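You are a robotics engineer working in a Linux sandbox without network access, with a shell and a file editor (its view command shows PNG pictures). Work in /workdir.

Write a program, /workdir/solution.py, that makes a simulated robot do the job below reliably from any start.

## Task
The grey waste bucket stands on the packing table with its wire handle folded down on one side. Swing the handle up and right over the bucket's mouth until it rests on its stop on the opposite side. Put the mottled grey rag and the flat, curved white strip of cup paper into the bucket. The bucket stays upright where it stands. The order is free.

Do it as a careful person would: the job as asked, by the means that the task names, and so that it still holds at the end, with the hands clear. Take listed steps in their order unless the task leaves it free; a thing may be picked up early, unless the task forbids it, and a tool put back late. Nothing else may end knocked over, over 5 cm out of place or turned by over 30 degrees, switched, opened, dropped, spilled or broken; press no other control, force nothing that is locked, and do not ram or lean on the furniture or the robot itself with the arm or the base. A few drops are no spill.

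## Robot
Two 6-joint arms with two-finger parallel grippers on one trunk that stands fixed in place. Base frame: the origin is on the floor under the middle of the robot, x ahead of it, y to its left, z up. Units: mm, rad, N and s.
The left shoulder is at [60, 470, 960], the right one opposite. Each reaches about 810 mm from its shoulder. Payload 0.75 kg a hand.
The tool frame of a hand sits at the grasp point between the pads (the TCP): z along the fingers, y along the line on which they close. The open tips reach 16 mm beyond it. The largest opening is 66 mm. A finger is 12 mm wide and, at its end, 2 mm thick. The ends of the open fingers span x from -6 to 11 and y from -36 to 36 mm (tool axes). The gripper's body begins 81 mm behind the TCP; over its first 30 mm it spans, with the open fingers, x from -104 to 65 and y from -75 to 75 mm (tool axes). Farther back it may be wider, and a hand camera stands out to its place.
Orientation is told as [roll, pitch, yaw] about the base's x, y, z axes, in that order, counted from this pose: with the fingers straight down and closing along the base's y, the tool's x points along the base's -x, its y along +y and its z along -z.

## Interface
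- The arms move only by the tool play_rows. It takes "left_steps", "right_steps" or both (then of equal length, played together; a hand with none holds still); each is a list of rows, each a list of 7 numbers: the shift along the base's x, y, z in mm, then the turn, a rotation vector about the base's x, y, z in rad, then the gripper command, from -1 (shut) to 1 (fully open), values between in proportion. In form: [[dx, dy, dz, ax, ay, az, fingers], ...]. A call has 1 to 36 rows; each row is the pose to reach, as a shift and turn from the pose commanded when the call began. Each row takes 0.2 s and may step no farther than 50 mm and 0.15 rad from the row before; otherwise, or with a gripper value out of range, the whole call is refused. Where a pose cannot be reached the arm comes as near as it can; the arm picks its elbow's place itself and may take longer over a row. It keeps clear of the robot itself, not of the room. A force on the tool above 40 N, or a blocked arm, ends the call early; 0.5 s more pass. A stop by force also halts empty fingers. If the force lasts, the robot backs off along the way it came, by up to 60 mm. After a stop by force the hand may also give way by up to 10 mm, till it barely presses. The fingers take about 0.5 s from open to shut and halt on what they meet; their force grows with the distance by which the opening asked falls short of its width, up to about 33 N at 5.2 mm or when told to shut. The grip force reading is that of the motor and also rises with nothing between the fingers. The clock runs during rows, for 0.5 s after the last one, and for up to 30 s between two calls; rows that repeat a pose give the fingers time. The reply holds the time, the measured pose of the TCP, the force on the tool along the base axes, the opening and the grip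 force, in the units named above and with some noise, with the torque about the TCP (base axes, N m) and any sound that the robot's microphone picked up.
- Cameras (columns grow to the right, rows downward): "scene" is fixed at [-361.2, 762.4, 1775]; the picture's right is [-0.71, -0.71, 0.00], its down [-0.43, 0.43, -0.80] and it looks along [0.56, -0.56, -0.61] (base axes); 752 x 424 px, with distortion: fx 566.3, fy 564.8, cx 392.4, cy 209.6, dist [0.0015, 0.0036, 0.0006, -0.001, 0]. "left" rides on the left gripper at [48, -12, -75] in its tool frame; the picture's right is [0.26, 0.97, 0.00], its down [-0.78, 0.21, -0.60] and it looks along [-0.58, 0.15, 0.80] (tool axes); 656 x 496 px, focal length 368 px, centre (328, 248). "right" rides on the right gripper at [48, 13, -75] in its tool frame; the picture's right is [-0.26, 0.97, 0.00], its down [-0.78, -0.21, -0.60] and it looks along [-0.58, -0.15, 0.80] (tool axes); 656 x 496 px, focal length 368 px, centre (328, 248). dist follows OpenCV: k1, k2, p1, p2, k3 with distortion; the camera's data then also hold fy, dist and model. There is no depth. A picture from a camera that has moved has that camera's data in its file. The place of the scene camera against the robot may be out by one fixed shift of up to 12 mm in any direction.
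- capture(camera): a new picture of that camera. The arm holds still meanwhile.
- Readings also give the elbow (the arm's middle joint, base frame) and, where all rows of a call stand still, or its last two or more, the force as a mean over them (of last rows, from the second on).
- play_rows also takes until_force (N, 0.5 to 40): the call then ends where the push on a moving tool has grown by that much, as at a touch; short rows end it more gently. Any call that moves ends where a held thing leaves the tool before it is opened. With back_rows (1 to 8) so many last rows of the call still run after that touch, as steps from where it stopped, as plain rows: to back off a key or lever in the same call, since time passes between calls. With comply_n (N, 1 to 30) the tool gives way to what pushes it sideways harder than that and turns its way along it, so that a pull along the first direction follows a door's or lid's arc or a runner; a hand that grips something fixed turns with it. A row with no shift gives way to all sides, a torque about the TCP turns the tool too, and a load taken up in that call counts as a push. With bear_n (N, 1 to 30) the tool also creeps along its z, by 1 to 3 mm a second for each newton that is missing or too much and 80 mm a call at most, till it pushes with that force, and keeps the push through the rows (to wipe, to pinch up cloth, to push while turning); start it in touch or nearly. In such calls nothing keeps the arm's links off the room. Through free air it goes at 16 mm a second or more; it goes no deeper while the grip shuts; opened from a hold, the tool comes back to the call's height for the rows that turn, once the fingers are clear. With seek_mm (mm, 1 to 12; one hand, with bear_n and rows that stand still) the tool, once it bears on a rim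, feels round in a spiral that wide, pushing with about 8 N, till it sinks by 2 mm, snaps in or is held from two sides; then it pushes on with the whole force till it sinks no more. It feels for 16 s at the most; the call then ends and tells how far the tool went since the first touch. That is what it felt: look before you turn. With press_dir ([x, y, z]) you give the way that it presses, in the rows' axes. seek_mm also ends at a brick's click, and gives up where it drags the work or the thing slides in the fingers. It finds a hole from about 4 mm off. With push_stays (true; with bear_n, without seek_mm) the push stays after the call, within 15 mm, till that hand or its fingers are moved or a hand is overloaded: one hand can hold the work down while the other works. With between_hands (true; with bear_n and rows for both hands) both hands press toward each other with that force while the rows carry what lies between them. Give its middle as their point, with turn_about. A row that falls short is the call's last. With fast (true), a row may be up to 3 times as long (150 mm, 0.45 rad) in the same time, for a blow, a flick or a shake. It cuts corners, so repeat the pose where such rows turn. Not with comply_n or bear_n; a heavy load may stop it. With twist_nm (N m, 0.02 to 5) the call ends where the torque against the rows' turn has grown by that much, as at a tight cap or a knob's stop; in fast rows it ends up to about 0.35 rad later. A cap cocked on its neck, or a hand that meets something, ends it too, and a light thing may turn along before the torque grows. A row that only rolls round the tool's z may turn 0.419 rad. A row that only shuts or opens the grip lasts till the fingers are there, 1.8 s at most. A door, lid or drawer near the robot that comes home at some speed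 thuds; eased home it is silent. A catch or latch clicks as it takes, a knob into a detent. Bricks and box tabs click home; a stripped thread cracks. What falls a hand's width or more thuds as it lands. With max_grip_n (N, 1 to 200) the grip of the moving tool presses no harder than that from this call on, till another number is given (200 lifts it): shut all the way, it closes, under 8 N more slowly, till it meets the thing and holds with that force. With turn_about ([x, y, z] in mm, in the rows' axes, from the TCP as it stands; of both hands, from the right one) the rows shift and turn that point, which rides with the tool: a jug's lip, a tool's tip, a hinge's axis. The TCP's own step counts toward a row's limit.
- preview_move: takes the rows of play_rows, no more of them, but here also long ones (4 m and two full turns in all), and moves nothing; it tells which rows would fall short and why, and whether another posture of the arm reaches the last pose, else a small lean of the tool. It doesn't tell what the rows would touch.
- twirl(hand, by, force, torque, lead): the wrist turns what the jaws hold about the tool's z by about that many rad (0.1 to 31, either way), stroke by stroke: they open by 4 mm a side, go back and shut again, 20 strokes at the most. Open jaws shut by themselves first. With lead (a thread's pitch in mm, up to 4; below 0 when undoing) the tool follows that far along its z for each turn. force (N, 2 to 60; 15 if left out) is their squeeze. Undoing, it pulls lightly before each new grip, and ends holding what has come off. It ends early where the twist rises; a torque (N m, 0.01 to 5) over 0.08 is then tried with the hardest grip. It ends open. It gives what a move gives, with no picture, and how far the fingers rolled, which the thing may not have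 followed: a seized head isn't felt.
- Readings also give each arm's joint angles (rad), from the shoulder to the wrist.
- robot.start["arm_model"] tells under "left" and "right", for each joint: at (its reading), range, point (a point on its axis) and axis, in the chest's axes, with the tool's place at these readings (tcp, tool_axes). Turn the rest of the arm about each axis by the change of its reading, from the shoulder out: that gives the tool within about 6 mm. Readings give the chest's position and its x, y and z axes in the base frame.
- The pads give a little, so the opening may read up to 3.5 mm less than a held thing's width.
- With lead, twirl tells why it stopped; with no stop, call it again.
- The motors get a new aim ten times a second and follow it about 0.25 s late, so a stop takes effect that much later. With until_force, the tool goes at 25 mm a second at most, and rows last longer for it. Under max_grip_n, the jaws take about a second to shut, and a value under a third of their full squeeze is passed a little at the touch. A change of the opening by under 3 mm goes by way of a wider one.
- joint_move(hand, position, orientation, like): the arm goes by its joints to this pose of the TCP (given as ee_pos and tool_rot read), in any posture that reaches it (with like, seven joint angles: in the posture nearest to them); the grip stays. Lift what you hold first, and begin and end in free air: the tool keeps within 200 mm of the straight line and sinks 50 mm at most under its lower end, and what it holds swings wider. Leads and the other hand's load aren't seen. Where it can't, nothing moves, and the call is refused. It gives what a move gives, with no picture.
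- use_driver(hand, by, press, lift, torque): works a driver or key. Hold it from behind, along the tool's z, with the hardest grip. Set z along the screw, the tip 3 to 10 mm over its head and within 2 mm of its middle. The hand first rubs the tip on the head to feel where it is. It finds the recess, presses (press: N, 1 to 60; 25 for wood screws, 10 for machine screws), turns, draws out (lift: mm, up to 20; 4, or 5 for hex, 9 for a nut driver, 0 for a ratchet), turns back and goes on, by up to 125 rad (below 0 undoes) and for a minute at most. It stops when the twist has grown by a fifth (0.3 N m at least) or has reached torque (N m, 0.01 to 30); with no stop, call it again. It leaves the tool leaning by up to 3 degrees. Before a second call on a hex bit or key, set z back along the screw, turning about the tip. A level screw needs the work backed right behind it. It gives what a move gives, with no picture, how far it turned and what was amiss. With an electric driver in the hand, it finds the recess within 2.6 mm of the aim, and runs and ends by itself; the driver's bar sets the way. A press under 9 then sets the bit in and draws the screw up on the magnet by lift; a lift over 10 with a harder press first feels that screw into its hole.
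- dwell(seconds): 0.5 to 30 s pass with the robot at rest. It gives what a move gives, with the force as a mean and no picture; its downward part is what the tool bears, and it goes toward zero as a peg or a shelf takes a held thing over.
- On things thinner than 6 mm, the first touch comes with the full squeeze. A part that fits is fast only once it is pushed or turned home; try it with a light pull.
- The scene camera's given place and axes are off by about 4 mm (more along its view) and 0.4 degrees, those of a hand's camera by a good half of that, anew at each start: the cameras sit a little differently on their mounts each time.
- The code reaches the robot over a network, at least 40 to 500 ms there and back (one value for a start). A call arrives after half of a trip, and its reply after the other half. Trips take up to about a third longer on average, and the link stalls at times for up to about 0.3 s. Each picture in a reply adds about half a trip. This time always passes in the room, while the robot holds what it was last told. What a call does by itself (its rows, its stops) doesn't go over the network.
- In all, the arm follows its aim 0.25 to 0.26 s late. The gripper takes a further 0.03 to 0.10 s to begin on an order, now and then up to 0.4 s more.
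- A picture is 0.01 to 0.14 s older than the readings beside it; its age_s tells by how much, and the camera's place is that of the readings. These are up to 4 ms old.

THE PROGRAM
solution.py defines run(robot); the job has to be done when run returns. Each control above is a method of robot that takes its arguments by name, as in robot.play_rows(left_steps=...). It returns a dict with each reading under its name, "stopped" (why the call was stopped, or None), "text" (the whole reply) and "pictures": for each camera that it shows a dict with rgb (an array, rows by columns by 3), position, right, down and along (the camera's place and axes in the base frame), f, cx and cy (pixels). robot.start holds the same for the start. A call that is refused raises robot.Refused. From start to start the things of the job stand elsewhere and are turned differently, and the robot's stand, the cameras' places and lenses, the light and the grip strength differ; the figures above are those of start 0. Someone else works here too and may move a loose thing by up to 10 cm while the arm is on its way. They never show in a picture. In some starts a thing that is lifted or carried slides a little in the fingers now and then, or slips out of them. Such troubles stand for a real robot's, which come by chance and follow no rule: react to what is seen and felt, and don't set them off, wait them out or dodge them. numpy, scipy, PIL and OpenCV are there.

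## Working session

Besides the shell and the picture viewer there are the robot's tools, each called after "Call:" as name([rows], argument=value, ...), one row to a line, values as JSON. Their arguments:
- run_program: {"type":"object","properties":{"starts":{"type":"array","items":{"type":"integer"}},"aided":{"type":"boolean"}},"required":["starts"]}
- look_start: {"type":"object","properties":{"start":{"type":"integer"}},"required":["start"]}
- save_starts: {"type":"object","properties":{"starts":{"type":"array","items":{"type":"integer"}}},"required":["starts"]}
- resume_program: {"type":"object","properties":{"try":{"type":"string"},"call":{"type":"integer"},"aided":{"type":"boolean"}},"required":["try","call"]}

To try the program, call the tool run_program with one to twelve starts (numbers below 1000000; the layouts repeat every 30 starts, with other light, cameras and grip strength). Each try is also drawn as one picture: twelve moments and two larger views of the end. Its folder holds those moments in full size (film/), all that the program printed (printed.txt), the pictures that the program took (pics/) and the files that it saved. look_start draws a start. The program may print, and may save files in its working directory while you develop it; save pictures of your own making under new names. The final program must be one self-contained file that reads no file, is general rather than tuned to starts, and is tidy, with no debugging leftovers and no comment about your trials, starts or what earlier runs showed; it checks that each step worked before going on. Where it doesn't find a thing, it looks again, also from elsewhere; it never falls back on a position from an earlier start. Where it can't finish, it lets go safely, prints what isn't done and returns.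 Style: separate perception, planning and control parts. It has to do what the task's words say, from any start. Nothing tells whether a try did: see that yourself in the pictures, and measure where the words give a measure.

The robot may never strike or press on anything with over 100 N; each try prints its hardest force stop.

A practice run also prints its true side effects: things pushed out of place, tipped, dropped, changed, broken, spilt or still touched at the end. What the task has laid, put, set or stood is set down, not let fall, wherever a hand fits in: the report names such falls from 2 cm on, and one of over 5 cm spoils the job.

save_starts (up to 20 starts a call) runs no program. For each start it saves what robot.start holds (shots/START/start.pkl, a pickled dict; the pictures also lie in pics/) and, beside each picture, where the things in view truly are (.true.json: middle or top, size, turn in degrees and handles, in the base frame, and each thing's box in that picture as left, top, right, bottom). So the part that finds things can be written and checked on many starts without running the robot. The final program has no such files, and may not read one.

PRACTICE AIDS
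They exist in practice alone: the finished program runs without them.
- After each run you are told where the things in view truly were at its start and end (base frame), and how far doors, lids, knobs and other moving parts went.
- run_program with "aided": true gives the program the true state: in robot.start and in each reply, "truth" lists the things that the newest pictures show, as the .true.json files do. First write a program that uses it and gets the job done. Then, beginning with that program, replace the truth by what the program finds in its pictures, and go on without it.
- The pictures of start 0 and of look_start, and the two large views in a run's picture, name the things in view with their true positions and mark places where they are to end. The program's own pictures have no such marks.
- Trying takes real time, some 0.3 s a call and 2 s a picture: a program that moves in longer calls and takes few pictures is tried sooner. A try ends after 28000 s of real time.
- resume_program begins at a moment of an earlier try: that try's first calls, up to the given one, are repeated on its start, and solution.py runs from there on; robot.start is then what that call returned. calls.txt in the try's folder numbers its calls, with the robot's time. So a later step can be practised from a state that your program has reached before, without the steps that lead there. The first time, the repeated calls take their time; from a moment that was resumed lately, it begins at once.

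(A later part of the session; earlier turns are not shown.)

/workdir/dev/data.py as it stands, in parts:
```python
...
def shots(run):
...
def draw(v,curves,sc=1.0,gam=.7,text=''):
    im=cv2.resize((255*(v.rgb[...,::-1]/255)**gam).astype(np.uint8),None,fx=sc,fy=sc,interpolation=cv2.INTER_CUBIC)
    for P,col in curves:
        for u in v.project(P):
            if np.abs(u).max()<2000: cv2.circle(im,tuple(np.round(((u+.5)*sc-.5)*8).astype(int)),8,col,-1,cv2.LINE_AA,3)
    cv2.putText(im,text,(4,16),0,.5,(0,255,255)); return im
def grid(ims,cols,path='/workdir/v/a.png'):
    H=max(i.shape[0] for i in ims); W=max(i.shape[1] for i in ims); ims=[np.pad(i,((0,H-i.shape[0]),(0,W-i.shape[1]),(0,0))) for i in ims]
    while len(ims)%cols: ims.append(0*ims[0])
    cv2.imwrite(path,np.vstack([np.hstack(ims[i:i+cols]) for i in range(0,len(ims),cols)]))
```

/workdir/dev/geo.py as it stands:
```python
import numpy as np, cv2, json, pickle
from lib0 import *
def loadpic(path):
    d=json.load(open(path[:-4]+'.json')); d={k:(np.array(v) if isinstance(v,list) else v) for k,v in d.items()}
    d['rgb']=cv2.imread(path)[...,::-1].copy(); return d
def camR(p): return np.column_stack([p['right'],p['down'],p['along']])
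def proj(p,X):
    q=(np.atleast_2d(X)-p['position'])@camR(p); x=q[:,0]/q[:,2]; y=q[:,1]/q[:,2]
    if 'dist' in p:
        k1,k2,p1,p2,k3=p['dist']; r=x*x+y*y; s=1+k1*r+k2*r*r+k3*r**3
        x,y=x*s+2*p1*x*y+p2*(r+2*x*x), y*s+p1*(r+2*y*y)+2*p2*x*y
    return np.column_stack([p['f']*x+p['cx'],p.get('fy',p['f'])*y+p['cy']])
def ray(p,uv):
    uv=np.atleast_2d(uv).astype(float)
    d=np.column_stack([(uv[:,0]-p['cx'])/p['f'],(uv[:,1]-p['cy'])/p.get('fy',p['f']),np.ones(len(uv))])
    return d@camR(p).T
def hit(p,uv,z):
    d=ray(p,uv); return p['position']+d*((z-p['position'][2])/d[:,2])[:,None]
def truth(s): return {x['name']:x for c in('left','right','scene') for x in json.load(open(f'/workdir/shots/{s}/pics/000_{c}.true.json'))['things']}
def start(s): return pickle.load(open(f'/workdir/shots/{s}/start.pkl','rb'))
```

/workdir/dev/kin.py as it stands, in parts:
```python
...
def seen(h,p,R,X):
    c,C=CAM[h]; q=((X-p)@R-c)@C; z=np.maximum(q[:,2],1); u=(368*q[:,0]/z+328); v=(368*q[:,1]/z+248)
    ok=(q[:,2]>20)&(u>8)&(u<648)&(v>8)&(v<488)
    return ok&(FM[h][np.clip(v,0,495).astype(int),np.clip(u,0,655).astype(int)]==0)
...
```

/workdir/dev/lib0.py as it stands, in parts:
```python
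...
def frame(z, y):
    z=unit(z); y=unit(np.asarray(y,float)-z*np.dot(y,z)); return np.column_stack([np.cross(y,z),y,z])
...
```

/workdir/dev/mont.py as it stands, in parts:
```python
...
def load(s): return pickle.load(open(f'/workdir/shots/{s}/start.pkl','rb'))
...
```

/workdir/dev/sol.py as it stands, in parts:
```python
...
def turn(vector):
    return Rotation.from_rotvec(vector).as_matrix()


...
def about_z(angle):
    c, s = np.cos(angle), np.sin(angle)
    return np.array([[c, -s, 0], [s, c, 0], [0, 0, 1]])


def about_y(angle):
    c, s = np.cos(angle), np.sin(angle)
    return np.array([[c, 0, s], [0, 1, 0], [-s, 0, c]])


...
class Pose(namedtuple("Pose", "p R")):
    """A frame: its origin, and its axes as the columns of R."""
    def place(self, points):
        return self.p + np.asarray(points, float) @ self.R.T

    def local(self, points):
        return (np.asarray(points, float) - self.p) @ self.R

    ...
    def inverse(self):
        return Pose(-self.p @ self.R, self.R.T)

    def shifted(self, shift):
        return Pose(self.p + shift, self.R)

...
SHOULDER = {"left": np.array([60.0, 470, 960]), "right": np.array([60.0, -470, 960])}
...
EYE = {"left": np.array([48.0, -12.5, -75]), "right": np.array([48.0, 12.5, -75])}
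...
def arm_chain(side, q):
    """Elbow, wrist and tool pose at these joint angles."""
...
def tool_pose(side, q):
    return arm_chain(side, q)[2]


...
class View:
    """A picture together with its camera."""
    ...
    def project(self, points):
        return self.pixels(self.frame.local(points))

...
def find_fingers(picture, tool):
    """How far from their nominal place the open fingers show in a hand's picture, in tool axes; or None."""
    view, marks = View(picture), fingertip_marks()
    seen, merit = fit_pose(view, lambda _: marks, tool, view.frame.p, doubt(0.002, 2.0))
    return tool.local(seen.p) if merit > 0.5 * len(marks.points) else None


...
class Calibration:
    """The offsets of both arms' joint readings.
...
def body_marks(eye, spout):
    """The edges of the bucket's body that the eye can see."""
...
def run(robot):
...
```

Call:
run_program(starts=[62,63,77,84], aided=true)

```text
start 62: the program ran to its end; ended at 195 s after 116 calls; force stops 0; side effects: none; picture: runs/011_start62/film.png
truly, at the start (base frame, mm): waste bucket handle middle [360.0, -45.0, 988.0], turned to 93.0 degrees (shut 93.0, open -93.0); cotton rag middle [310.0, -270.0, 753.0], its own corners [[229.0, -219.0, 751.0], [257.0, -357.0, 751.0], [388.0, -318.0, 756.0], [361.0, -184.0, 752.0]], 93% lying open; waste bucket middle [491.0, -23.0, 883.0], turned -81.0 degrees; paper cup blank middle [330.0, 250.0, 750.0], its own corners [[267.0, 285.0, 750.0], [334.0, 178.0, 750.0], [389.0, 188.0, 750.0], [300.0, 330.0, 750.0]], 100% lying open; top cup middle [480.0, -420.0, 876.0], turned -90.0 degrees; top cup middle [475.0, -330.0, 876.0], turned -23.0 degrees; counted cup stack middle [480.0, -420.0, 823.0], turned -90.0 degrees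; counted cup stack middle [475.0, -330.0, 823.0], turned -23.0 degrees; top cup middle [580.0, -415.0, 876.0], turned 111.0 degrees; top cup middle [485.0, -240.0, 876.0], turned 44.0 degrees; top cup middle [575.0, -320.0, 876.0], turned 178.0 degrees; counted cup stack middle [580.0, -415.0, 823.0], turned 111.0 degrees; cup scale tare button middle [464.0, 365.0, 769.0], slid to -0.0 (shut 0.0, open 2.0); counted cup stack middle [485.0, -240.0, 823.0], turned 44.0 degrees
truly, at the end (base frame, mm): waste bucket handle middle [620.0, -3.0, 989.0], turned to -93.0 degrees (shut 93.0, open -93.0); cotton rag middle [502.0, -11.0, 765.0], its own corners [[448.0, -77.0, 755.0], [519.0, -40.0, 755.0], [578.0, 7.0, 763.0], [519.0, 16.0, 755.0]], 55% lying open; waste bucket middle [489.0, -24.0, 883.0], turned -81.0 degrees; paper cup blank middle [488.0, -39.0, 785.0], its own corners [[425.0, -30.0, 763.0], [530.0, -83.0, 755.0], [570.0, -58.0, 785.0], [418.0, 4.0, 802.0]], 74% lying open; top cup middle [480.0, -420.0, 876.0], turned -90.0 degrees; top cup middle [475.0, -330.0, 876.0], turned -23.0 degrees; counted cup stack middle [480.0, -420.0, 823.0], turned -90.0 degrees; counted cup stack middle [475.0, -330.0, 823.0], turned -23.0 degrees; top cup middle [580.0, -415.0, 876.0], turned 111.0 degrees; top cup middle [485.0, -240.0, 876.0], turned 44.0 degrees; top cup middle [575.0, -320.0, 876.0], turned 178.0 degrees; counted cup stack middle [580.0, -415.0, 823.0], turned 111.0 degrees; cup scale tare button middle [464.0, 365.0, 769.0], slid to -0.0 (shut 0.0, open 2.0); counted cup stack middle [485.0, -240.0, 823.0], turned 44.0 degrees; counted cup stack middle [575.0, -320.0, 823.0], turned 178.0 degrees
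truly, parts that move: waste bucket handle turns from 93 (shut) to -93 (open) degrees: 93 at the start, -93 to 93 on the way, -93 at the end; cup scale tare button slides from 0 (shut) to 2 (open) mm: -0 at the start, -0 to -0 on the way, -0 at the end; sealer timer dial turns from 0 (shut) to 245 (open) degrees: 105 at the start, 105 to 105 on the way, 105 at the end; sealer arm turns from 24 (shut) to 0 (open) degrees: 24 at the start, 24 to 24 on the way, 24 at the end; hand wheel turns from 0 (shut) to 360 (open) degrees: 0 at the start, 0 to 0 on the way, 0 at the end
Handle: it is not on its far stop.
Done: swing the handle over.
Done: put the rag into the bucket.
Done: put the paper strip into the bucket.
Done: take the hands away.

start 63: the program ran to its end; ended at 192 s after 108 calls; force stops 0; side effects: none; picture: runs/011_start63/film.png
truly, at the start (base frame, mm): waste bucket handle middle [390.0, -57.0, 988.0], turned to 93.0 degrees (shut 93.0, open -93.0); cotton rag middle [260.0, -220.0, 753.0], its own corners [[179.0, -169.0, 751.0], [207.0, -307.0, 751.0], [338.0, -268.0, 756.0], [311.0, -134.0, 752.0]], 93% lying open; waste bucket middle [437.0, 67.0, 883.0], turned -20.0 degrees; paper cup blank middle [280.0, 300.0, 750.0], its own corners [[217.0, 335.0, 750.0], [284.0, 228.0, 750.0], [339.0, 238.0, 750.0], [250.0, 380.0, 750.0]], 100% lying open; top cup middle [430.0, -370.0, 876.0], turned -90.0 degrees; top cup middle [425.0, -280.0, 876.0], turned -23.0 degrees; counted cup stack middle [430.0, -370.0, 823.0], turned -90.0 degrees; top cup middle [530.0, -365.0, 876.0], turned 111.0 degrees; counted cup stack middle [425.0, -280.0, 823.0], turned -23.0 degrees; top cup middle [525.0, -270.0, 876.0], turned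 178.0 degrees; cup scale tare button middle [414.0, 415.0, 769.0], slid to -0.0 (shut 0.0, open 2.0); counted cup stack middle [530.0, -365.0, 823.0], turned 111.0 degrees; top cup middle [435.0, -190.0, 876.0], turned 44.0 degrees; sealer arm middle [585.0, 300.0, 880.0], turned to 24.0 degrees (shut 24.0, open 0.0); sealer timer dial middle [414.0, 314.0, 771.0], turned to 105.0 degrees (shut 0.0, open 245.0); counted cup stack middle [525.0, -270.0, 823.0], turned 178.0 degrees
truly, at the end (base frame, mm): waste bucket handle middle [483.0, 191.0, 988.0], turned to -93.0 degrees (shut 93.0, open -93.0); cotton rag middle [449.0, 118.0, 771.0], its own corners [[470.0, 135.0, 771.0], [426.0, 28.0, 756.0], [501.0, 143.0, 765.0], [425.0, 174.0, 824.0]], 43% lying open; waste bucket middle [437.0, 67.0, 883.0], turned -20.0 degrees; paper cup blank middle [435.0, 80.0, 785.0], its own corners [[504.0, 77.0, 789.0], [400.0, 130.0, 814.0], [358.0, 111.0, 789.0], [498.0, 34.0, 755.0]], 76% lying open; top cup middle [430.0, -370.0, 876.0], turned -90.0 degrees; top cup middle [425.0, -280.0, 876.0], turned -23.0 degrees; counted cup stack middle [430.0, -370.0, 823.0], turned -90.0 degrees; top cup middle [530.0, -365.0, 876.0], turned 111.0 degrees; counted cup stack middle [425.0, -280.0, 823.0], turned -23.0 degrees; top cup middle [525.0, -270.0, 876.0], turned 178.0 degrees; cup scale tare button middle [414.0, 415.0, 769.0], slid to -0.0 (shut 0.0, open 2.0); counted cup stack middle [530.0, -365.0, 823.0], turned 111.0 degrees; top cup middle [435.0, -190.0, 876.0], turned 44.0 degrees; sealer arm middle [585.0, 300.0, 880.0], turned to 24.0 degrees (shut 24.0, open 0.0); sealer timer dial middle [414.0, 314.0, 771.0], turned to 105.0 degrees (shut 0.0, open 245.0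); counted cup stack middle [525.0, -270.0, 823.0], turned 178.0 degrees
truly, parts that move: waste bucket handle turns from 93 (shut) to -93 (open) degrees: 93 at the start, -93 to 93 on the way, -93 at the end; cup scale tare button slides from 0 (shut) to 2 (open) mm: -0 at the start, -0 to -0 on the way, -0 at the end; sealer arm turns from 24 (shut) to 0 (open) degrees: 24 at the start, 24 to 24 on the way, 24 at the end; sealer timer dial turns from 0 (shut) to 245 (open) degrees: 105 at the start, 105 to 105 on the way, 105 at the end; hand wheel turns from 0 (shut) to 360 (open) degrees: 0 at the start, 0 to 0 on the way, 0 at the end
Done: swing the handle over.
Done: put the rag into the bucket.
Done: put the paper strip into the bucket.
Done: take the hands away.

start 77: the program ran to its end; ended at 230 s after 107 calls; force stops 0; side effects: none; picture: runs/011_start77/film.png
truly, at the start (base frame, mm): waste bucket handle middle [440.0, 6.0, 988.0], turned to 93.0 degrees (shut 93.0, open -93.0); cotton rag middle [260.0, -170.0, 753.0], its own corners [[179.0, -119.0, 751.0], [207.0, -257.0, 751.0], [338.0, -218.0, 756.0], [311.0, -84.0, 752.0]], 93% lying open; waste bucket middle [442.0, 139.0, 883.0], turned -1.0 degrees; paper cup blank middle [280.0, 350.0, 750.0], its own corners [[217.0, 385.0, 750.0], [284.0, 278.0, 750.0], [339.0, 288.0, 750.0], [250.0, 430.0, 750.0]], 100% lying open; top cup middle [430.0, -320.0, 876.0], turned -90.0 degrees; counted cup stack middle [430.0, -320.0, 823.0], turned -90.0 degrees; top cup middle [425.0, -230.0, 876.0], turned -23.0 degrees; top cup middle [530.0, -315.0, 876.0], turned 111.0 degrees; cup scale tare button middle [414.0, 465.0, 769.0], slid to -0.0 (shut 0.0,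 open 2.0); sealer arm middle [585.0, 350.0, 880.0], turned to 24.0 degrees (shut 24.0, open 0.0); sealer timer dial middle [414.0, 364.0, 771.0], turned to 105.0 degrees (shut 0.0, open 245.0); counted cup stack middle [425.0, -230.0, 823.0], turned -23.0 degrees; counted cup stack middle [530.0, -315.0, 823.0], turned 111.0 degrees; top cup middle [525.0, -220.0, 876.0], turned 178.0 degrees; cup scale middle [500.0, 520.0, 759.0], turned -90.0 degrees
truly, at the end (base frame, mm): waste bucket handle middle [446.0, 268.0, 988.0], turned to -93.0 degrees (shut 93.0, open -93.0); cotton rag middle [437.0, 167.0, 767.0], its own corners [[408.0, 221.0, 758.0], [394.0, 85.0, 758.0], [500.0, 169.0, 760.0], [491.0, 223.0, 755.0]], 52% lying open; waste bucket middle [443.0, 136.0, 883.0], turned -1.0 degrees; paper cup blank middle [451.0, 146.0, 788.0], its own corners [[513.0, 143.0, 757.0], [423.0, 205.0, 810.0], [377.0, 175.0, 816.0], [503.0, 89.0, 755.0]], 90% lying open; top cup middle [430.0, -320.0, 876.0], turned -90.0 degrees; counted cup stack middle [430.0, -320.0, 823.0], turned -90.0 degrees; top cup middle [425.0, -230.0, 876.0], turned -23.0 degrees; top cup middle [530.0, -315.0, 876.0], turned 111.0 degrees; cup scale tare button middle [414.0, 465.0, 769.0], slid to -0.0 (shut 0.0, open 2.0); counted cup stack middle [425.0, -230.0, 823.0], turned -23.0 degrees; sealer arm middle [585.0, 350.0, 880.0], turned to 24.0 degrees (shut 24.0, open 0.0); counted cup stack middle [530.0, -315.0, 823.0], turned 111.0 degrees; sealer timer dial middle [414.0, 364.0, 771.0], turned to 105.0 degrees (shut 0.0, open 245.0); top cup middle [525.0, -220.0, 876.0], turned 178.0 degrees; top cup middle [435.0, -140.0, 876.0], turned 44.0 degrees; cup scale middle [500.0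, 520.0, 759.0], turned -90.0 degrees
truly, parts that move: waste bucket handle turns from 93 (shut) to -93 (open) degrees: 93 at the start, -93 to 93 on the way, -93 at the end; cup scale tare button slides from 0 (shut) to 2 (open) mm: -0 at the start, -0 to -0 on the way, -0 at the end; sealer arm turns from 24 (shut) to 0 (open) degrees: 24 at the start, 24 to 24 on the way, 24 at the end; sealer timer dial turns from 0 (shut) to 245 (open) degrees: 105 at the start, 105 to 105 on the way, 105 at the end; hand wheel turns from 0 (shut) to 360 (open) degrees: 0 at the start, 0 to 0 on the way, 0 at the end
Done: swing the handle over.
Done: put the rag into the bucket.
Done: put the paper strip into the bucket.
Done: take the hands away.

start 84: the program ran to its end; ended at 215 s after 107 calls; force stops 0; side effects: none; picture: runs/011_start84/film.png
truly, at the start (base frame, mm): waste bucket handle middle [529.0, -54.0, 988.0], turned to 93.0 degrees (shut 93.0, open -93.0); cotton rag middle [310.0, -220.0, 753.0], its own corners [[229.0, -169.0, 751.0], [257.0, -307.0, 751.0], [388.0, -268.0, 756.0], [361.0, -134.0, 752.0]], 93% lying open; waste bucket middle [544.0, 78.0, 883.0], turned -6.0 degrees; paper cup blank middle [330.0, 300.0, 750.0], its own corners [[267.0, 335.0, 750.0], [334.0, 228.0, 750.0], [389.0, 238.0, 750.0], [300.0, 380.0, 750.0]], 100% lying open; top cup middle [480.0, -370.0, 876.0], turned -90.0 degrees; top cup middle [475.0, -280.0, 876.0], turned -23.0 degrees; counted cup stack middle [480.0, -370.0, 823.0], turned -90.0 degrees; top cup middle [580.0, -365.0, 876.0], turned 111.0 degrees; counted cup stack middle [475.0, -280.0, 823.0], turned -23.0 degrees; cup scale tare button middle [464.0, 415.0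, 769.0], slid to -0.0 (shut 0.0, open 2.0); top cup middle [485.0, -190.0, 876.0], turned 44.0 degrees; top cup middle [575.0, -270.0, 876.0], turned 178.0 degrees; counted cup stack middle [580.0, -365.0, 823.0], turned 111.0 degrees; sealer timer dial middle [464.0, 314.0, 771.0], turned to 105.0 degrees (shut 0.0, open 245.0)
truly, at the end (base frame, mm): waste bucket handle middle [558.0, 210.0, 988.0], turned to -93.0 degrees (shut 93.0, open -93.0); cotton rag middle [553.0, 99.0, 759.0], its own corners [[453.0, 108.0, 755.0], [550.0, 2.0, 755.0], [638.0, 112.0, 765.0], [572.0, 176.0, 769.0]], 85% lying open; waste bucket middle [544.0, 78.0, 883.0], turned -6.0 degrees; paper cup blank middle [582.0, 67.0, 801.0], its own corners [[530.0, 68.0, 756.0], [619.0, 11.0, 818.0], [650.0, 48.0, 845.0], [533.0, 120.0, 764.0]], 77% lying open; top cup middle [480.0, -370.0, 876.0], turned -90.0 degrees; top cup middle [475.0, -280.0, 876.0], turned -23.0 degrees; counted cup stack middle [480.0, -370.0, 823.0], turned -90.0 degrees; top cup middle [580.0, -365.0, 876.0], turned 111.0 degrees; counted cup stack middle [475.0, -280.0, 823.0], turned -23.0 degrees; cup scale tare button middle [464.0, 415.0, 769.0], slid to -0.0 (shut 0.0, open 2.0); top cup middle [485.0, -190.0, 876.0], turned 44.0 degrees; top cup middle [575.0, -270.0, 876.0], turned 178.0 degrees; counted cup stack middle [580.0, -365.0, 823.0], turned 111.0 degrees; sealer timer dial middle [464.0, 314.0, 771.0], turned to 105.0 degrees (shut 0.0, open 245.0)
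truly, parts that move: waste bucket handle turns from 93 (shut) to -93 (open) degrees: 93 at the start, -93 to 93 on the way, -93 at the end; cup scale tare button slides from 0 (shut) to 2 (open) mm: -0 at the start, -0 to -0 on the way, -0 at the end; sealer timer dial turns from 0 (shut) to 245 (open) degrees: 105 at the start, 105 to 105 on the way, 105 at the end; sealer arm turns from 24 (shut) to 0 (open) degrees: 24 at the start, 24 to 24 on the way, 24 at the end; hand wheel turns from 0 (shut) to 360 (open) degrees: 0 at the start, 0 to 0 on the way, 0 at the end
Done: swing the handle over.
Done: put the rag into the bucket.
Done: put the paper strip into the bucket.
Done: take the hands away.
```

```bash
cd /workdir; cut -c1-150 runs/011_start62/o.txt; for s in 63 77 84; do echo == $s; grep -v -E "cal|spout|PRINT Done" runs/011_start$s/o.txt | sed 's/T \[.*\/[0-9]* h/h/' | cut -c1-110; done
```

```text
2 2s    cal True [  0  -4  -3 -11   3 -10] [0 0 0 0 0 0] 
2 2s over left [484.9 -24.9 993.4]  T [491.0, -23.0] -81.0/0 h-3 err [-6.1 -1.9  0. ] 171.0
2 2s    spout 0.69 
4 8s    cal True [  0  -2  -2  11 -10 -26] [0 0 0 0 0 0] 
4 8s over left [495.8 -19.2 991.6]  T [491.0, -23.0] -81.0/0 h-3 err [4.8 3.8 0. ] 0.2
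4 8s    spout 0.67 
7 14s    cal True [-34   1  -3   8 -12 -25] [  5   6   1 -31  33  -7] 
7 14s over right [477.8 -36.5 990.8]  T [491.0, -23.0] -81.0/0 h-3 err [-13.2 -13.5   0. ] 0.2
7 14s    spout 0.83 
9 19s    cal True [-33   2  -4   9 -12 -25] [ 11   8  -4 -47  30   8] 
9 19s over right [480.8 -40.8 990.5]  T [491.0, -23.0] -81.0/0 h-3 err [-10.2 -17.8   0. ] 3.3
9 19s    spout 0.79 
9 19s swing left -1 [40. 52. 32. 60.] 
12 26s    cal True [-31   3  -5   9 -13 -24] [ 13   9  -5 -46  29   7] 
12 26s sight 0.85 jump [-2.9  1.6  0.3] h 0.78/0.00  T [491.0, -23.0] -81.0/0 h-3 err [-11.8 -15.7   0.2] 2.2
14 29s    cal True [-31   3  -3   9 -15 -24] [ 13  10  -5 -46  28   8] 
14 29s sight 0.80 jump [1.6 0.1 1.2] h 0.92/0.00  T [491.0, -23.0] -81.0/0 h-3 err [-10.3 -15.    0.1] 2.5
17 33s    wider 0.70 0.70 
17 33s    cal True [-32   3  -3  10 -16 -24] [ 13  10  -5 -46  28   8] 
17 33s sight 0.70 jump [-0.3 -0.1  0.2] h 0.93/0.00  T [491.0, -23.0] -81.0/0 h-3 err [-10.6 -15.    0.1] 2.6
19 34s    wider 0.73 0.71 
19 34s    cal True [-32   3  -2  10 -16 -24] [ 13  10  -5 -46  28   8] 
19 34s sight 0.73 jump [ 0.1  0.4 -0.1] h 0.92/0.00  T [491.0, -23.0] -81.0/0 h-3 err [-10.6 -14.5  -0.1] 2.6
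28 44s sight 0.79 jump [-0.6 -0.3  0.2] h 0.03/0.02  T [491.0, -23.0] -81.0/0 h18 err [-11.2 -14.8   0.1] 2.1
33 57s sight 0.86 jump [ 1.7  1.  -3.1] h 0.00/0.00  T [491.0, -23.0] -81.0/0 h125 err [ -9.5 -13.8  -3. ] 1.7
40 66s    cal True [-31  -3   4   7 -17 -23] [ 15  10  -5 -47  28   8] 
40 66s sight 0.82 jump [-3.3  2.1 -0.1] h 0.00/0.34  T [489.0, -24.0] -81.0/0 h183 err [-11.3 -10.4  -1.6] -0.3
40 66s PRINT Handle: it is not on its far stop. 
43 70s    cal True [-31  -4   6   7 -16 -23] [ 16  10  -5 -46  28   8] 
43 70s over left [478.  -35.1 992. ]  T [489.0, -24.0] -81.0/0 h183 err [-11.  -11.1   0. ] -0.3
43 70s    spout 0.76 
43 70s swing left -1 [52. 52. 44. 60.] 
45 75s    cal True [-31  -5   6   6 -17 -22] [ 16  10  -5 -47  28   8] 
45 75s sight 0.84 jump [-0.9 -1.3  0.1] h 0.06/0.12  T [489.0, -24.0] -81.0/0 h183 err [-11.7 -12.3   0.1] -1.4
47 78s    cal True [-31  -6   8   6 -17 -23] [ 17  10  -5 -47  28   8] 
47 78s sight 0.84 jump [ 0.3  0.9 -1.7] h 0.00/0.43  T [489.0, -24.0] -81.0/0 h183 err [-11.7 -11.3  -1.1] -1.7
47 78s PRINT Done: swing the handle over. 
53 89s pick rag [ 298.5 -271.7  750. ] [ 295.8 -273.8  766. ] [ 0.  0. -1.] [0.7 0.7 0. ] 
64 107s    pinch [ 298.5 -271.7  750. ] [-1.9 -0.4  0.9] 2.0 
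67 111s    widths [2.0, 2.0, 2.0] 
71 121s    carrying 2.0 [ 427.2  -85.2 1167. ]  T [489.0, -24.0] -81.0/0 h183
72 121s    cal True [-31  -7   8   7 -17 -24] [ 17  11  -5 -46  28   8] 
72 121s over left [477.3 -37.3 994.6]  T [489.0, -24.0] -81.0/0 h183 err [-11.7 -13.3   0. ] -1.7
76 129s    deep [487.  -27.2 920. ] [491.7 -24.4 920.8] 2.0  T [489.0, -24.0] -81.0/0 h183
81 140s    cal True [-27  -5   6   9 -17 -26] [ 15   9 -10 -44  28   3] 
81 140s over right [484.7 -31.4 992.5]  T [489.0, -24.0] -81.0/0 h183 err [-4.3 -7.4  0. ] -1.7
81 140s    mottles 4952.0 25172.0 
81 140s PRINT Done: put the rag into the bucket. 
85 147s pick paper strip [331.2 244.9 752.5] [326.3 252.8 768.5] [ 0.  0. -1.] [0.8 0.6 0. ] 
95 160s    STOP stopped in row 2 (left hand): the held thing left the tool; the commanded pose is now the  [-3.9, 3.3, 0.1] 
97 163s    pinch [329.2 247.4 750.6] [-1.  -4.8 -0.4] 1.0 
100 167s    widths [1.0, 1.0, 1.0] 
104 175s    carrying 1.2 [ 466.6   -6.3 1097.7]  T [489.0, -24.0] -81.0/0 h183
105 175s    cal True [-23  -5   6   9 -17 -26] [ 15  13 -12 -46  23   5] 
105 175s over right [483.5 -22.  992.4]  T [489.0, -24.0] -81.0/0 h183 err [-5.5  2.   0. ] -1.7
109 181s    deep [497.2 -37.9 992. ] [495.4 -39.7 988.5] 1.2  T [489.0, -24.0] -81.0/0 h183
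114 190s    cal True [-18  -5   6   9 -17 -26] [ 16  14 -13 -50  16  10] 
114 190s over right [487.7 -26.5 987.7]  T [489.0, -24.0] -81.0/0 h183 err [-1.3 -2.5  0. ] -1.7
114 190s    white 3884.0 
114 190s PRINT Done: put the paper strip into the bucket. 
116 195s PRINT Done: take the hands away. 
== 63
2 2s over left [439.3  77.7 993.5]  h-3 err [ 2.3 10.7  0. ] 110.0
4 8s over left [440.7  76.6 993.2]  h-3 err [3.7 9.6 0. ] 1.7
7 15s over right [424.1  60.  988.7]  h-3 err [-12.9  -7.    0. ] 1.2
9 21s over right [419.5  55.7 990.5]  h-3 err [-17.5 -11.3   0. ] 1.2
9 21s swing left -1 [52. 52. 36. 52.] 
12 31s sight 0.83 jump [ 4.9  5.2 -1.3] h 0.76/0.05  h-3 err [-15.2  -9.9  -0.6] 0.0
14 34s sight 0.82 jump [ 0.4  1.3 -0.3] h 0.87/0.03  h-3 err [-15.   -8.5  -0.7] 0.2
17 37s sight 0.77 jump [ 0.1 -0.2  0.4] h 0.92/0.00  h-3 err [-15.   -8.6  -0.3] 0.3
19 39s sight 0.77 jump [-0.4  0.   0.2] h 0.85/0.00  h-3 err [-15.4  -8.6  -0. ] 0.4
28 49s sight 0.78 jump [-0.1 -0.7 -0.3] h 0.01/0.00  h17 err [-15.5  -9.3  -0.3] 0.2
33 62s sight 0.83 jump [-0.3 -0.7 -0.5] h 0.00/0.00  h131 err [-15.8  -9.9  -0.8] 0.1
40 71s sight 0.86 jump [-0.2 -0.2 -0.1] h 0.00/0.77  h183 err [-15.6 -10.8  -0.2] -1.7
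46 82s pick rag [ 242.3 -224.8  750. ] [ 271.8 -222.2  766. ] [ 0.  0. -1.] [-0.7  0.7  0. ] 
57 102s    pinch [ 242.3 -224.8  750. ] [-0.9 -2.  -1.7] 3.4 
60 105s    widths [3.4, 3.4, 3.4] 
64 114s    carrying 3.6 [ 385.7   -2.9 1168.1]  h183
65 114s over left [421.   56.1 991.3]  h183 err [-16.  -10.9   0. ] -1.7
69 121s    deep [444.8  90.8 956. ] [449.9  96.7 957.7] 3.5  h183
74 131s over left [419.2  57.1 992.6]  h183 err [-17.8  -9.9   0. ] -1.7
74 131s    mottles 4304.0 25172.0 
77 136s pick paper strip [274.5 298.  752.8] [279.  289.9 768.8] [ 0.  0. -1.] [-0.9 -0.5  0. ] 
87 148s    STOP stopped in row 2 (left hand): the held thing left the tool; the commanded pose is now the  [-1
89 152s    pinch [277.2 297.  751.2] [ 0.2  1.4 -0.7] 1.4 
92 155s    widths [1.4, 1.4, 1.4] 
96 167s    carrying 1.3 [ 398.5   83.4 1099.5]  h183
97 167s over right [425.2  72.1 987.4]  h183 err [-11.8   5.1   0. ] -1.7
101 175s    deep [420.4  77.3 872. ] [410.8  87.2 870.8] 1.3  h183
106 187s over left [426.8  64.5 992.3]  h183 err [-10.2  -2.5   0. ] -1.7
106 187s    white 4568.0 
== 77
2 3s over left [440.5 143.5 995.5]  h-3 err [-1.5  4.5  0. ] 91.0
4 9s over left [450.6 146.3 989.5]  h-3 err [8.6 7.3 0. ] 91.0
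7 16s over right [431.1 121.  988.9]  h-3 err [-10.9 -18.    0. ] 1.9
9 23s over right [431.5 118.1 986.5]  h-3 err [-10.5 -20.9   0. ] -1.7
9 23s swing left -1 [52. 52. 44. 44.] 
12 34s sight 0.85 jump [ 1.7  5.4 -4.4] h 0.81/0.03  h-3 err [-10.8 -18.5  -1.2] -2.8
14 37s sight 0.77 jump [-0.1  0.7 -0.5] h 0.85/0.05  h-3 err [-11.2 -17.5  -1. ] -2.6
17 42s    wider 0.75 0.73 
17 42s sight 0.75 jump [-0.1 -0.2  0.1] h 0.87/0.00  h-3 err [-11.5 -17.6  -0.6] -2.3
19 45s sight 0.78 jump [-0.3 -0.5 -0.3] h 0.86/0.00  h-3 err [-11.9 -18.1  -0.7] -2.3
28 58s sight 0.75 jump [0.1 0.8 0. ] h 0.15/0.00  h16 err [-11.8 -17.2  -0.7] -2.5
33 73s sight 0.81 jump [-0.8  1.9 -4.2] h 0.00/0.00  h132 err [-12.6 -15.3  -4.9] -2.5
40 85s sight 0.87 jump [ 1.  -3.6 -1.9] h 0.00/0.65  h183 err [-12.  -18.1  -4.2] -3.1
46 100s pick rag [ 243.  -178.7  750. ] [ 271.8 -174.2  766. ] [ 0.  0. -1.] [-0.7  0.7  0. ] 
57 123s    pinch [ 243.  -178.7  750. ] [-1.6  1.1  0.8] 6.8 
60 128s    widths [6.8, 6.8, 6.8] 
64 138s    carrying 2.1 [ 395.5   58.8 1163.9]  h183
65 138s over left [412.3 130.6 992.4]  h183 err [-30.7  -5.4   0. ] -3.1
69 146s    deep [ 419.4  142.7 1016. ] [ 419.7  145.  1015.2] 2.1  h183
74 157s over left [427.4 118.5 988.9]  h183 err [-15.6 -17.5   0. ] -3.1
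74 157s    mottles 5820.0 25172.0 
77 164s pick paper strip [277.6 341.8 750.3] [276.4 344.  766.3] [ 0.  0. -1.] [-0.9 -0.5  0. ] 
88 183s    pinch [280.3 343.7 748.9] [-0.3  3.9 -0.8] 15.7 
91 187s    widths [1.4, 1.4, 1.4] 
95 200s    carrying 1.4 [ 396.7  139.6 1100.8]  h183
96 200s over right [435.7 131.9 987.3]  h183 err [-7.3 -4.1  0. ] -3.1
100 210s    deep [430.5 136.6 860. ] [429.9 134.9 858.3] 1.4  h183
105 224s over left [434.7 123.8 989.8]  h183 err [ -8.3 -12.2   0. ] -3.1
105 224s    white 6196.0 
== 84
2 3s over left [525.5  77.  993.5]  h-3 err [-18.5  -1.    0. ] 96.0
4 9s over left [548.2  74.5 988.2]  h-3 err [ 4.2 -3.5  0. ] -4.7
7 16s over right [532.5  56.3 989.5]  h-3 err [-11.5 -21.7   0. ] -4.7
9 22s over right [538.9  52.5 987.2]  h-3 err [ -5.1 -25.5   0. ] -4.7
9 22s swing left -1 [40. 52. 24. 52.] 
12 33s sight 0.88 jump [-0.5 10.1 -8.5] h 0.86/0.00  h-3 err [ -7.2 -20.2  -2.8] -3.8
14 37s sight 0.86 jump [ 0.4  2.3 -0.4] h 0.94/0.08  h-3 err [ -7.4 -17.4  -2. ] -3.4
17 41s sight 0.79 jump [-0.5  0.  -0.1] h 0.91/0.04  h-3 err [ -8.3 -17.1  -1.4] -3.4
19 43s sight 0.81 jump [-0.1  0.1 -0.2] h 0.94/0.00  h-3 err [ -8.5 -16.9  -1.2] -3.4
28 55s sight 0.80 jump [ 1.2 -1.5  0.8] h 0.01/0.05  h22 err [ -9.3 -19.4  -0.4] -3.5
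33 70s sight 0.84 jump [-1.7  1.4 -1.7] h 0.00/0.00  h131 err [-11. -18.  -2.] -3.4
40 81s sight 0.88 jump [-2.  -0.8 -0.7] h 0.00/0.74  h183 err [-10.  -18.6  -1.9] -3.2
46 95s pick rag [ 303.4 -213.4  750. ] [ 307.8 -210.2  766. ] [ 0.  0. -1.] [-0.7  0.7  0. ] 
57 117s    pinch [ 303.4 -213.4  750. ] [-2.4  0.9 -1. ] 4.1 
60 121s    widths [4.1, 4.1, 4.1] 
64 132s    carrying 3.2 [ 490.8    7.6 1165.9]  h183
65 132s over left [534.1  60.3 990.9]  h183 err [ -9.9 -17.7   0. ] -3.2
69 139s    deep [ 543.4   70.8 1016. ] [ 550.7   70.7 1025.3] 3.2  h183
74 151s over left [531.9  60.8 991.4]  h183 err [-12.1 -17.2   0. ] -3.2
74 151s    mottles 7104.0 25172.0 
77 157s pick paper strip [330.  294.2 751.9] [325.2 302.2 767.9] [ 0.  0. -1.] [0.8 0.5 0. ] 
88 175s    pinch [331.3 295.9 751.8] [1.  2.7 0.2] 6.0 
91 180s    widths [1.4, 1.4, 1.4] 
95 188s    carrying 0.8 [ 506.    88.7 1098.6]  h183
96 188s over right [540.5  80.3 989.5]  h183 err [-3.5  2.3  0. ] -3.2
100 196s    deep [556.8  67.1 932. ] [559.3  62.8 930.2] 1.1  h183
105 209s over left [532.2  60.7 992.6]  h183 err [-11.8 -17.3   0. ] -3.2
105 209s    white 7180.0 
```

```bash
cd /workdir/dev && cp sol.py sol011.py && cat > replay.py <<'E'
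import sys,pickle,importlib,numpy as np
from multiprocessing import Pool
import geo
class Replay:
    class Refused(Exception): pass
    def __init__(s,run):
        s.log=[l for l in pickle.load(open(f'/workdir/runs/{run}/log.pkl','rb')) if not l['tag']]; s.i=0
        s.start=geo.start(int(run.split('start')[1])%30)
    def __getattr__(s,name):
        def g(**k):
            l=s.log[s.i]; s.i+=1; assert l['call']==name,(l['call'],name,l['n']); s.cur=l; return l['rep']
        return g
def go(run):
    sol=importlib.import_module(sys.argv[1]); sol.note=lambda *a,**k:None; sol.print=lambda *a:None
    r=Replay(run); out=[]
    if not hasattr(sol,'_add'): sol._add=sol.Calibration.add
    def add(self,side,q,seen):
        b=r.cur['truth']['waste bucket']; out.append(dict(run=run,n=r.cur['n'],side=side,q=q,p=seen.p,R=seen.R,c=b['centre'],yaw=b['yaw'],who=sys._getframe(2).f_code.co_name+'/'+sys._getframe(3).f_code.co_name)); sol._add(self,side,q,seen)
    sol.Calibration.add=add
    try: sol.run(r)
    except AssertionError as e: print(run,e)
    return out
if __name__=='__main__':
    with Pool(2) as p: R=p.map(go,sys.argv[3:])
    pickle.dump(sum(R,[]),open(sys.argv[2],'wb')); print([len(x) for x in R])
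E
OMP_NUM_THREADS=1 python3 replay.py sol011 s011.pkl 011_start62 011_start63 011_start77 011_start84
cat > t22.py <<'E'
from data import *
import sys
S=sum((pickle.load(open(f,'rb')) for f in sys.argv[1:]),[])
for d in S:
    if d['run'][-2:] in('63','84'):
        f=tool_pose(d['side'],d['q'])@Pose(d['p'],d['R']); print(d['run'][-2:],d['n'],d['side'][0],d['who'][:24].ljust(24),np.round(d['q'],1),'raw err',f.p-[*d['c'][:2],995],'tilt',np.degrees(f.R[:2,2]))
E
python3 t22.py s011.pkl
```

```text
[16, 13, 13, 13]
63 2 l note_bucket/find_bucket  [-0.7  0.1  0.8 -0.5  1.3 -2.3] raw err [-20.3 -18.6   3.6] tilt [2.9 3.5]
63 4 l note_bucket/find_bucket  [-1.   0.1  0.9  0.5  1.2  2.7] raw err [-15.6 -22.4  -2.8] tilt [2.4 3.6]
63 7 r note_bucket/find_bucket  [0.9 0.3 0.6 0.1 1.1 2.7] raw err [ 8.7 -8.6  1.5] tilt [-3.5  0. ]
63 9 r note_bucket/find_bucket  [ 1.1  0.3  0.6 -0.5  1.2 -2.8] raw err [  5.1 -10.    4.6] tilt [-3.8  0.2]
63 12 l sight_bucket/handle_rest [-1.5  0.5  1.1 -2.  -1.5 -0.3] raw err [ -7.4  19.2 -23.4] tilt [3.  1.8]
63 14 l sight_bucket/scoop_handl [-1.5  0.5  1.4 -2.  -1.4 -0.6] raw err [ -3.6  25.  -20.4] tilt [2.5 1.9]
63 17 l sight_bucket/scoop_handl [-1.4  0.5  1.5 -1.9 -1.3 -0.6] raw err [ -1.6  25.8 -17.9] tilt [2.3 2.1]
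63 19 l sight_bucket/scoop_handl [-1.4  0.5  1.5 -1.9 -1.3 -0.6] raw err [ -2.3  24.9 -17.8] tilt [2.4 2.1]
63 40 l sight_bucket/handle_rest [-0.9 -0.4  2.3 -2.  -0.6 -2.5] raw err [ 6.7 12.9 -4.8] tilt [3.4 3.1]
63 65 l note_bucket/watch_bucket [-0.3 -0.2  1.3 -1.1  1.7 -1.2] raw err [-12.  -10.3   3.7] tilt [2.9 3. ]
63 74 l note_bucket/seen_in_buck [-0.7  0.1  0.7 -0.2  1.3 -2.8] raw err [-18.9 -20.2   1.4] tilt [2.8 3.6]
63 97 r note_bucket/watch_bucket [ 0.6 -0.2  1.3  1.   1.3  1.3] raw err [ 12.2  -2.  -11.4] tilt [-2.3  1.7]
63 106 l note_bucket/seen_in_buck [-0.6  0.2  0.6 -0.5  1.4 -2.4] raw err [-18.8 -16.2   3.2] tilt [3.  3.4]
84 2 l note_bucket/find_bucket  [-0.7  0.1  0.8 -0.5  1.3 -2.3] raw err [-14.2   8.2  -9.2] tilt [-0.1 -1.4]
84 4 l note_bucket/find_bucket  [-0.9  0.1  0.9  0.6  1.2  2.7] raw err [ -2.4   6.4 -12.6] tilt [ 1.6 -0.4]
84 7 r note_bucket/find_bucket  [0.7 0.3 0.8 0.5 0.9 2.2] raw err [-8.7 -8.2  4.4] tilt [-0.7 -2.2]
84 9 r note_bucket/find_bucket  [ 1.   0.2  1.  -0.6  0.9 -2.6] raw err [-12.1 -15.9  -6.7] tilt [ 0.4 -1. ]
84 12 l sight_bucket/handle_rest [-1.3  0.7  0.8 -2.  -1.4 -0. ] raw err [ 12.  -14.3  -3.7] tilt [-0.3  1.3]
84 14 l sight_bucket/scoop_handl [-1.3  0.7  1.  -2.  -1.3 -0.3] raw err [ 11.2 -10.5  -6. ] tilt [0.  1.3]
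84 17 l sight_bucket/scoop_handl [-1.2  0.7  1.1 -2.  -1.3 -0.3] raw err [10.3 -9.5 -6.3] tilt [0.1 1.3]
84 19 l sight_bucket/scoop_handl [-1.2  0.7  1.1 -2.  -1.3 -0.3] raw err [10.3 -9.6 -6.2] tilt [0.1 1.2]
84 40 l sight_bucket/handle_rest [-0.8 -0.1  2.  -2.  -0.6 -2.5] raw err [  3.3 -12.1   1.6] tilt [0.1 1.3]
84 65 l note_bucket/watch_bucket [-0.3  0.   1.  -1.   1.7 -1.2] raw err [ -6.5   5.2 -15.1] tilt [ 1.3 -1.1]
84 74 l note_bucket/seen_in_buck [-0.5  0.2  0.8 -0.5  1.2 -2.3] raw err [ -7.6   5.4 -13.4] tilt [ 1.4 -0.9]
84 96 r note_bucket/watch_bucket [0.5 0.1 1.  1.  1.3 1.4] raw err [-0.7 13.1  9.1] tilt [-0.3 -1.8]
84 105 l note_bucket/seen_in_buck [-0.6  0.3  0.6 -0.1  1.3 -2.7] raw err [ -6.7   5.7 -12. ] tilt [ 1.8 -0.9]
```

```bash
cd /workdir/dev && cat > t23.py <<'E'
from data import *
import sys
S=sum((pickle.load(open(f,'rb')) for f in sys.argv[1:]),[])
keys=sorted({(d['run'],d['side']) for d in S}); SP=Calibration.SPREAD
def grav(side,q):
    e,w,t=arm_chain(side,q); h=about_z(q[0]); f=h@about_y(q[1]+q[2]); a5=f@about_z(q[3])[:,1]
    ax=[Z,h[:,1],h[:,1],f[:,2],a5,t.R[:,2]]; at=[SHOULDER[side],SHOULDER[side],e,w,w,w]
    ms=[(1.0,(SHOULDER[side]+e)/2,1),(1.0,(e+w)/2,2),(.5,w,3),(.8,t.place([0,0,-100]),5)]
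    return np.array([sum(np.cross(p-at[j],-m*9.81e-3*Z)@ax[j] for m,p,k in ms if k>=j) for j in range(6)])
for d in S: d['g']=grav(d['side'],d['q']); d['k']=keys.index((d['run'],d['side']))
def errs(o,g,mode):
    E=[]
    for d in S:
        dq=o[d['k'],:6].copy(); p=d['p']; R=d['R']; eye=EYE[d['side']]
        if 'scale' in mode: p=eye+(p-eye)*(1+g[0])
        if 'grav' in mode: dq[1:5]+=g[1:5]*d['g'][1:5]
        if 'back' in mode: dq[1:5]+=g[5:9]*np.tanh(d['g'][1:5]/.05)
        if 'mount' in mode: M=turn(o[d['k'],6:9]); p=eye+M@(p-eye)+o[d['k'],9:]; R=M@R
        f=tool_pose(d['side'],d['q']+dq)@Pose(p,R); E.append(np.r_[f.p-[*d['c'][:2],995],f.R[:2,2],np.linalg.norm(d['p']-eye)])
    return np.array(E)
for mode in ('','scale','scale grav','scale grav back','scale grav mount'):
    n=12 if 'mount' in mode else 6
    def mis(x):
        o=x[9:].reshape(-1,n); E=errs(o,x[:9],mode)
        return np.r_[(E[:,:3]/(1+.004*E[:,5:])).ravel(),(E[:,3:5]/.007).ravel(),(o/np.r_[SP,[.004]*3,[1.5]*3][:n]).ravel(),x[:9]/.1]
    r=least_squares(mis,np.zeros(9+n*len(keys)),x_scale='jac',max_nfev=8); o=r.x[9:].reshape(-1,n); E=errs(o,r.x[:9],mode)
    print(mode,'cost %.0f'%r.cost,'g',r.x[:9]*1000,'rms',np.sqrt((E[:,:3]**2).mean(0)),np.degrees(np.sqrt((E[:,3:5]**2).mean(0))))
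    if mode in('','scale grav'):
        for k,x in zip(keys,o): print('   ',k,np.round(x*1000).astype(int))
        for who in sorted({(d['who'][12:24],d['side']) for d in S}):
            m=[(d['who'][12:24],d['side'])==who for d in S]; print('   ',who,E[m,:3].mean(0),np.degrees(E[m,3:5].mean(0)),'sd',E[m,:3].std(0))
E
python3 t23.py s011.pkl
```

```text
 cost 204 g [0. 0. 0. 0. 0. 0. 0. 0. 0.] rms [3.3 3.1 2.6] [0.4 0.5]
    ('011_start62', 'left') [ -6 -11  12   9 -18 -26]
    ('011_start62', 'right') [ 17  26 -29 -49  16  10]
    ('011_start63', 'left') [-20   8 -18  55  21  45]
    ('011_start63', 'right') [-27  18 -26  49  22  17]
    ('011_start77', 'left') [-28  -1   3  48 -20  21]
    ('011_start77', 'right') [ -5  35 -39  -3  33 -45]
    ('011_start84', 'left') [ -9 -18  19   2 -36   7]
    ('011_start84', 'right') [ 18  32 -39 -44   7  30]
    ('/handle_rest', 'left') [ 0.7 -0.1 -0.6] [ 0.  -0.1] sd [1.4 0.7 2.2]
    ('/scoop_handl', 'left') [ 1.3 -0.1  0.4] [-0.   0.1] sd [1.6 0.8 0.7]
    ('find_bucket', 'left') [-1.  -0.8 -1.2] [-0.4  0.1] sd [3.4 1.4 1.6]
    ('find_bucket', 'right') [-4.1 -5.5 -2.1] [-0.8 -1.2] sd [1.  1.2 1.8]
    ('seen_in_buck', 'left') [-0.3 -1.4 -2.5] [-0.1  0.2] sd [0.8 2.  0.9]
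    ('seen_in_buck', 'right') [ 2.   0.1 -4.5] [0.3 0.1] sd [0.7 1.2 2.6]
    ('watch_bucket', 'left') [-2.9  1.5 -1.4] [-0.3  0.5] sd [6.4 4.1 2.1]
    ('watch_bucket', 'right') [ 2.9  5.7 -4.3] [-0.   0.1] sd [1.3 1.6 2. ]
scale cost 188 g [-8.3  0.   0.  -0.  -0.   0.   0.   0.   0. ] rms [3.3 3.1 2.2] [0.4 0.5]
scale grav cost 183 g [-8.1  0.3 -2.8  1.2  3.6  0.  -0.   0.  -0. ] rms [3.3 3.1 2.2] [0.4 0.5]
    ('011_start62', 'left') [ -7  -7  21   9 -18 -27]
    ('011_start62', 'right') [ 18  30 -16 -49  11   9]
    ('011_start63', 'left') [-18  10  -6  56  18  44]
    ('011_start63', 'right') [-25  23 -16  48  18  17]
    ('011_start77', 'left') [-26   0  15  49 -23  20]
    ('011_start77', 'right') [ -4  41 -30  -3  30 -45]
    ('011_start84', 'left') [ -8 -16  29   3 -38   5]
    ('011_start84', 'right') [ 18  38 -30 -43   4  28]
    ('/handle_rest', 'left') [ 0.8  0.5 -0.1] [ 0.  -0.1] sd [1.7 1.7 1.9]
    ('/scoop_handl', 'left') [ 0.5 -0.5 -0.5] [-0. -0.] sd [1.5 0.8 0.7]
    ('find_bucket', 'left') [-1.2 -0.4  0.6] [-0.3  0. ] sd [3.3 1.2 1.6]
    ('find_bucket', 'right') [-4.1 -5.  -1.6] [-0.7 -1. ] sd [1.2 1.2 2. ]
    ('seen_in_buck', 'left') [ 0.2 -0.4 -0.9] [0.1 0.1] sd [0.8 1.9 0.8]
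    ('seen_in_buck', 'right') [ 2.3  0.4 -4.2] [0.4 0.2] sd [0.8 1.2 2.5]
    ('watch_bucket', 'left') [-3.3  3.8  0.5] [-0.2  0.4] sd [6.4 4.4 2.4]
    ('watch_bucket', 'right') [ 3.2  4.7 -3. ] [0.1 0.2] sd [1.4 1.6 2.1]
scale grav back cost 178 g [-9.7 -0.  -1.4 -0.4 13.9 12.1 -7.2  0.6 -4.9] rms [3.3 3.1 2.1] [0.4 0.5]
scale grav mount cost 150 g [-11.    0.5  -3.   -1.8   1.2   0.   -0.    0.    0. ] rms [2.4 2.8 1.9] [0.4 0.4]
```

```bash
cd /workdir/dev && cat > t24.py <<'E'
from data import *
S=pickle.load(open('s011.pkl','rb')); ims=[]
for run,n in (('011_start84',7),('011_start84',9),('011_start77',7),('011_start77',65),('011_start63',9),('011_start63',97)):
    d=[d for d in shots(run) if d['n']==n][0]; s=[s for s in S if s['run']==run and s['n']==n][0]
    v=View(d['pic'],d['side']); B=d['tool']@Pose(s['p'],s['R']); sh=find_fingers(d['pic'],d['tool'])
    v.frame=d['tool']@(d['tool'].inverse()@v.frame).shifted(-sh)
    m=body_marks(B.local(v.frame.p),None)
    im=draw(v,[(B.place(m.points[m.signs>0][::2]),(0,0,255)),(B.place(m.points[m.signs<0][::2]),(0,255,0))],1.7)
    c=(v.project(B.p)*1.7).astype(int); im=np.pad(im,((260,260),(260,260),(0,0)))[c[1]:c[1]+520,c[0]:c[0]+520].copy(); cv2.putText(im,f'{run} {n} {sh}',(4,16),0,.5,(0,255,255)); ims.append(im)
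grid(ims,3)
E
python3 t24.py
```

```text
Traceback (most recent call last):
  File "/workdir/dev/t24.py", line 6, in <module>
    v.frame=d['tool']@(d['tool'].inverse()@v.frame).shifted(-sh)
                                                            ^^^
TypeError: bad operand type for unary -: 'NoneType'
```

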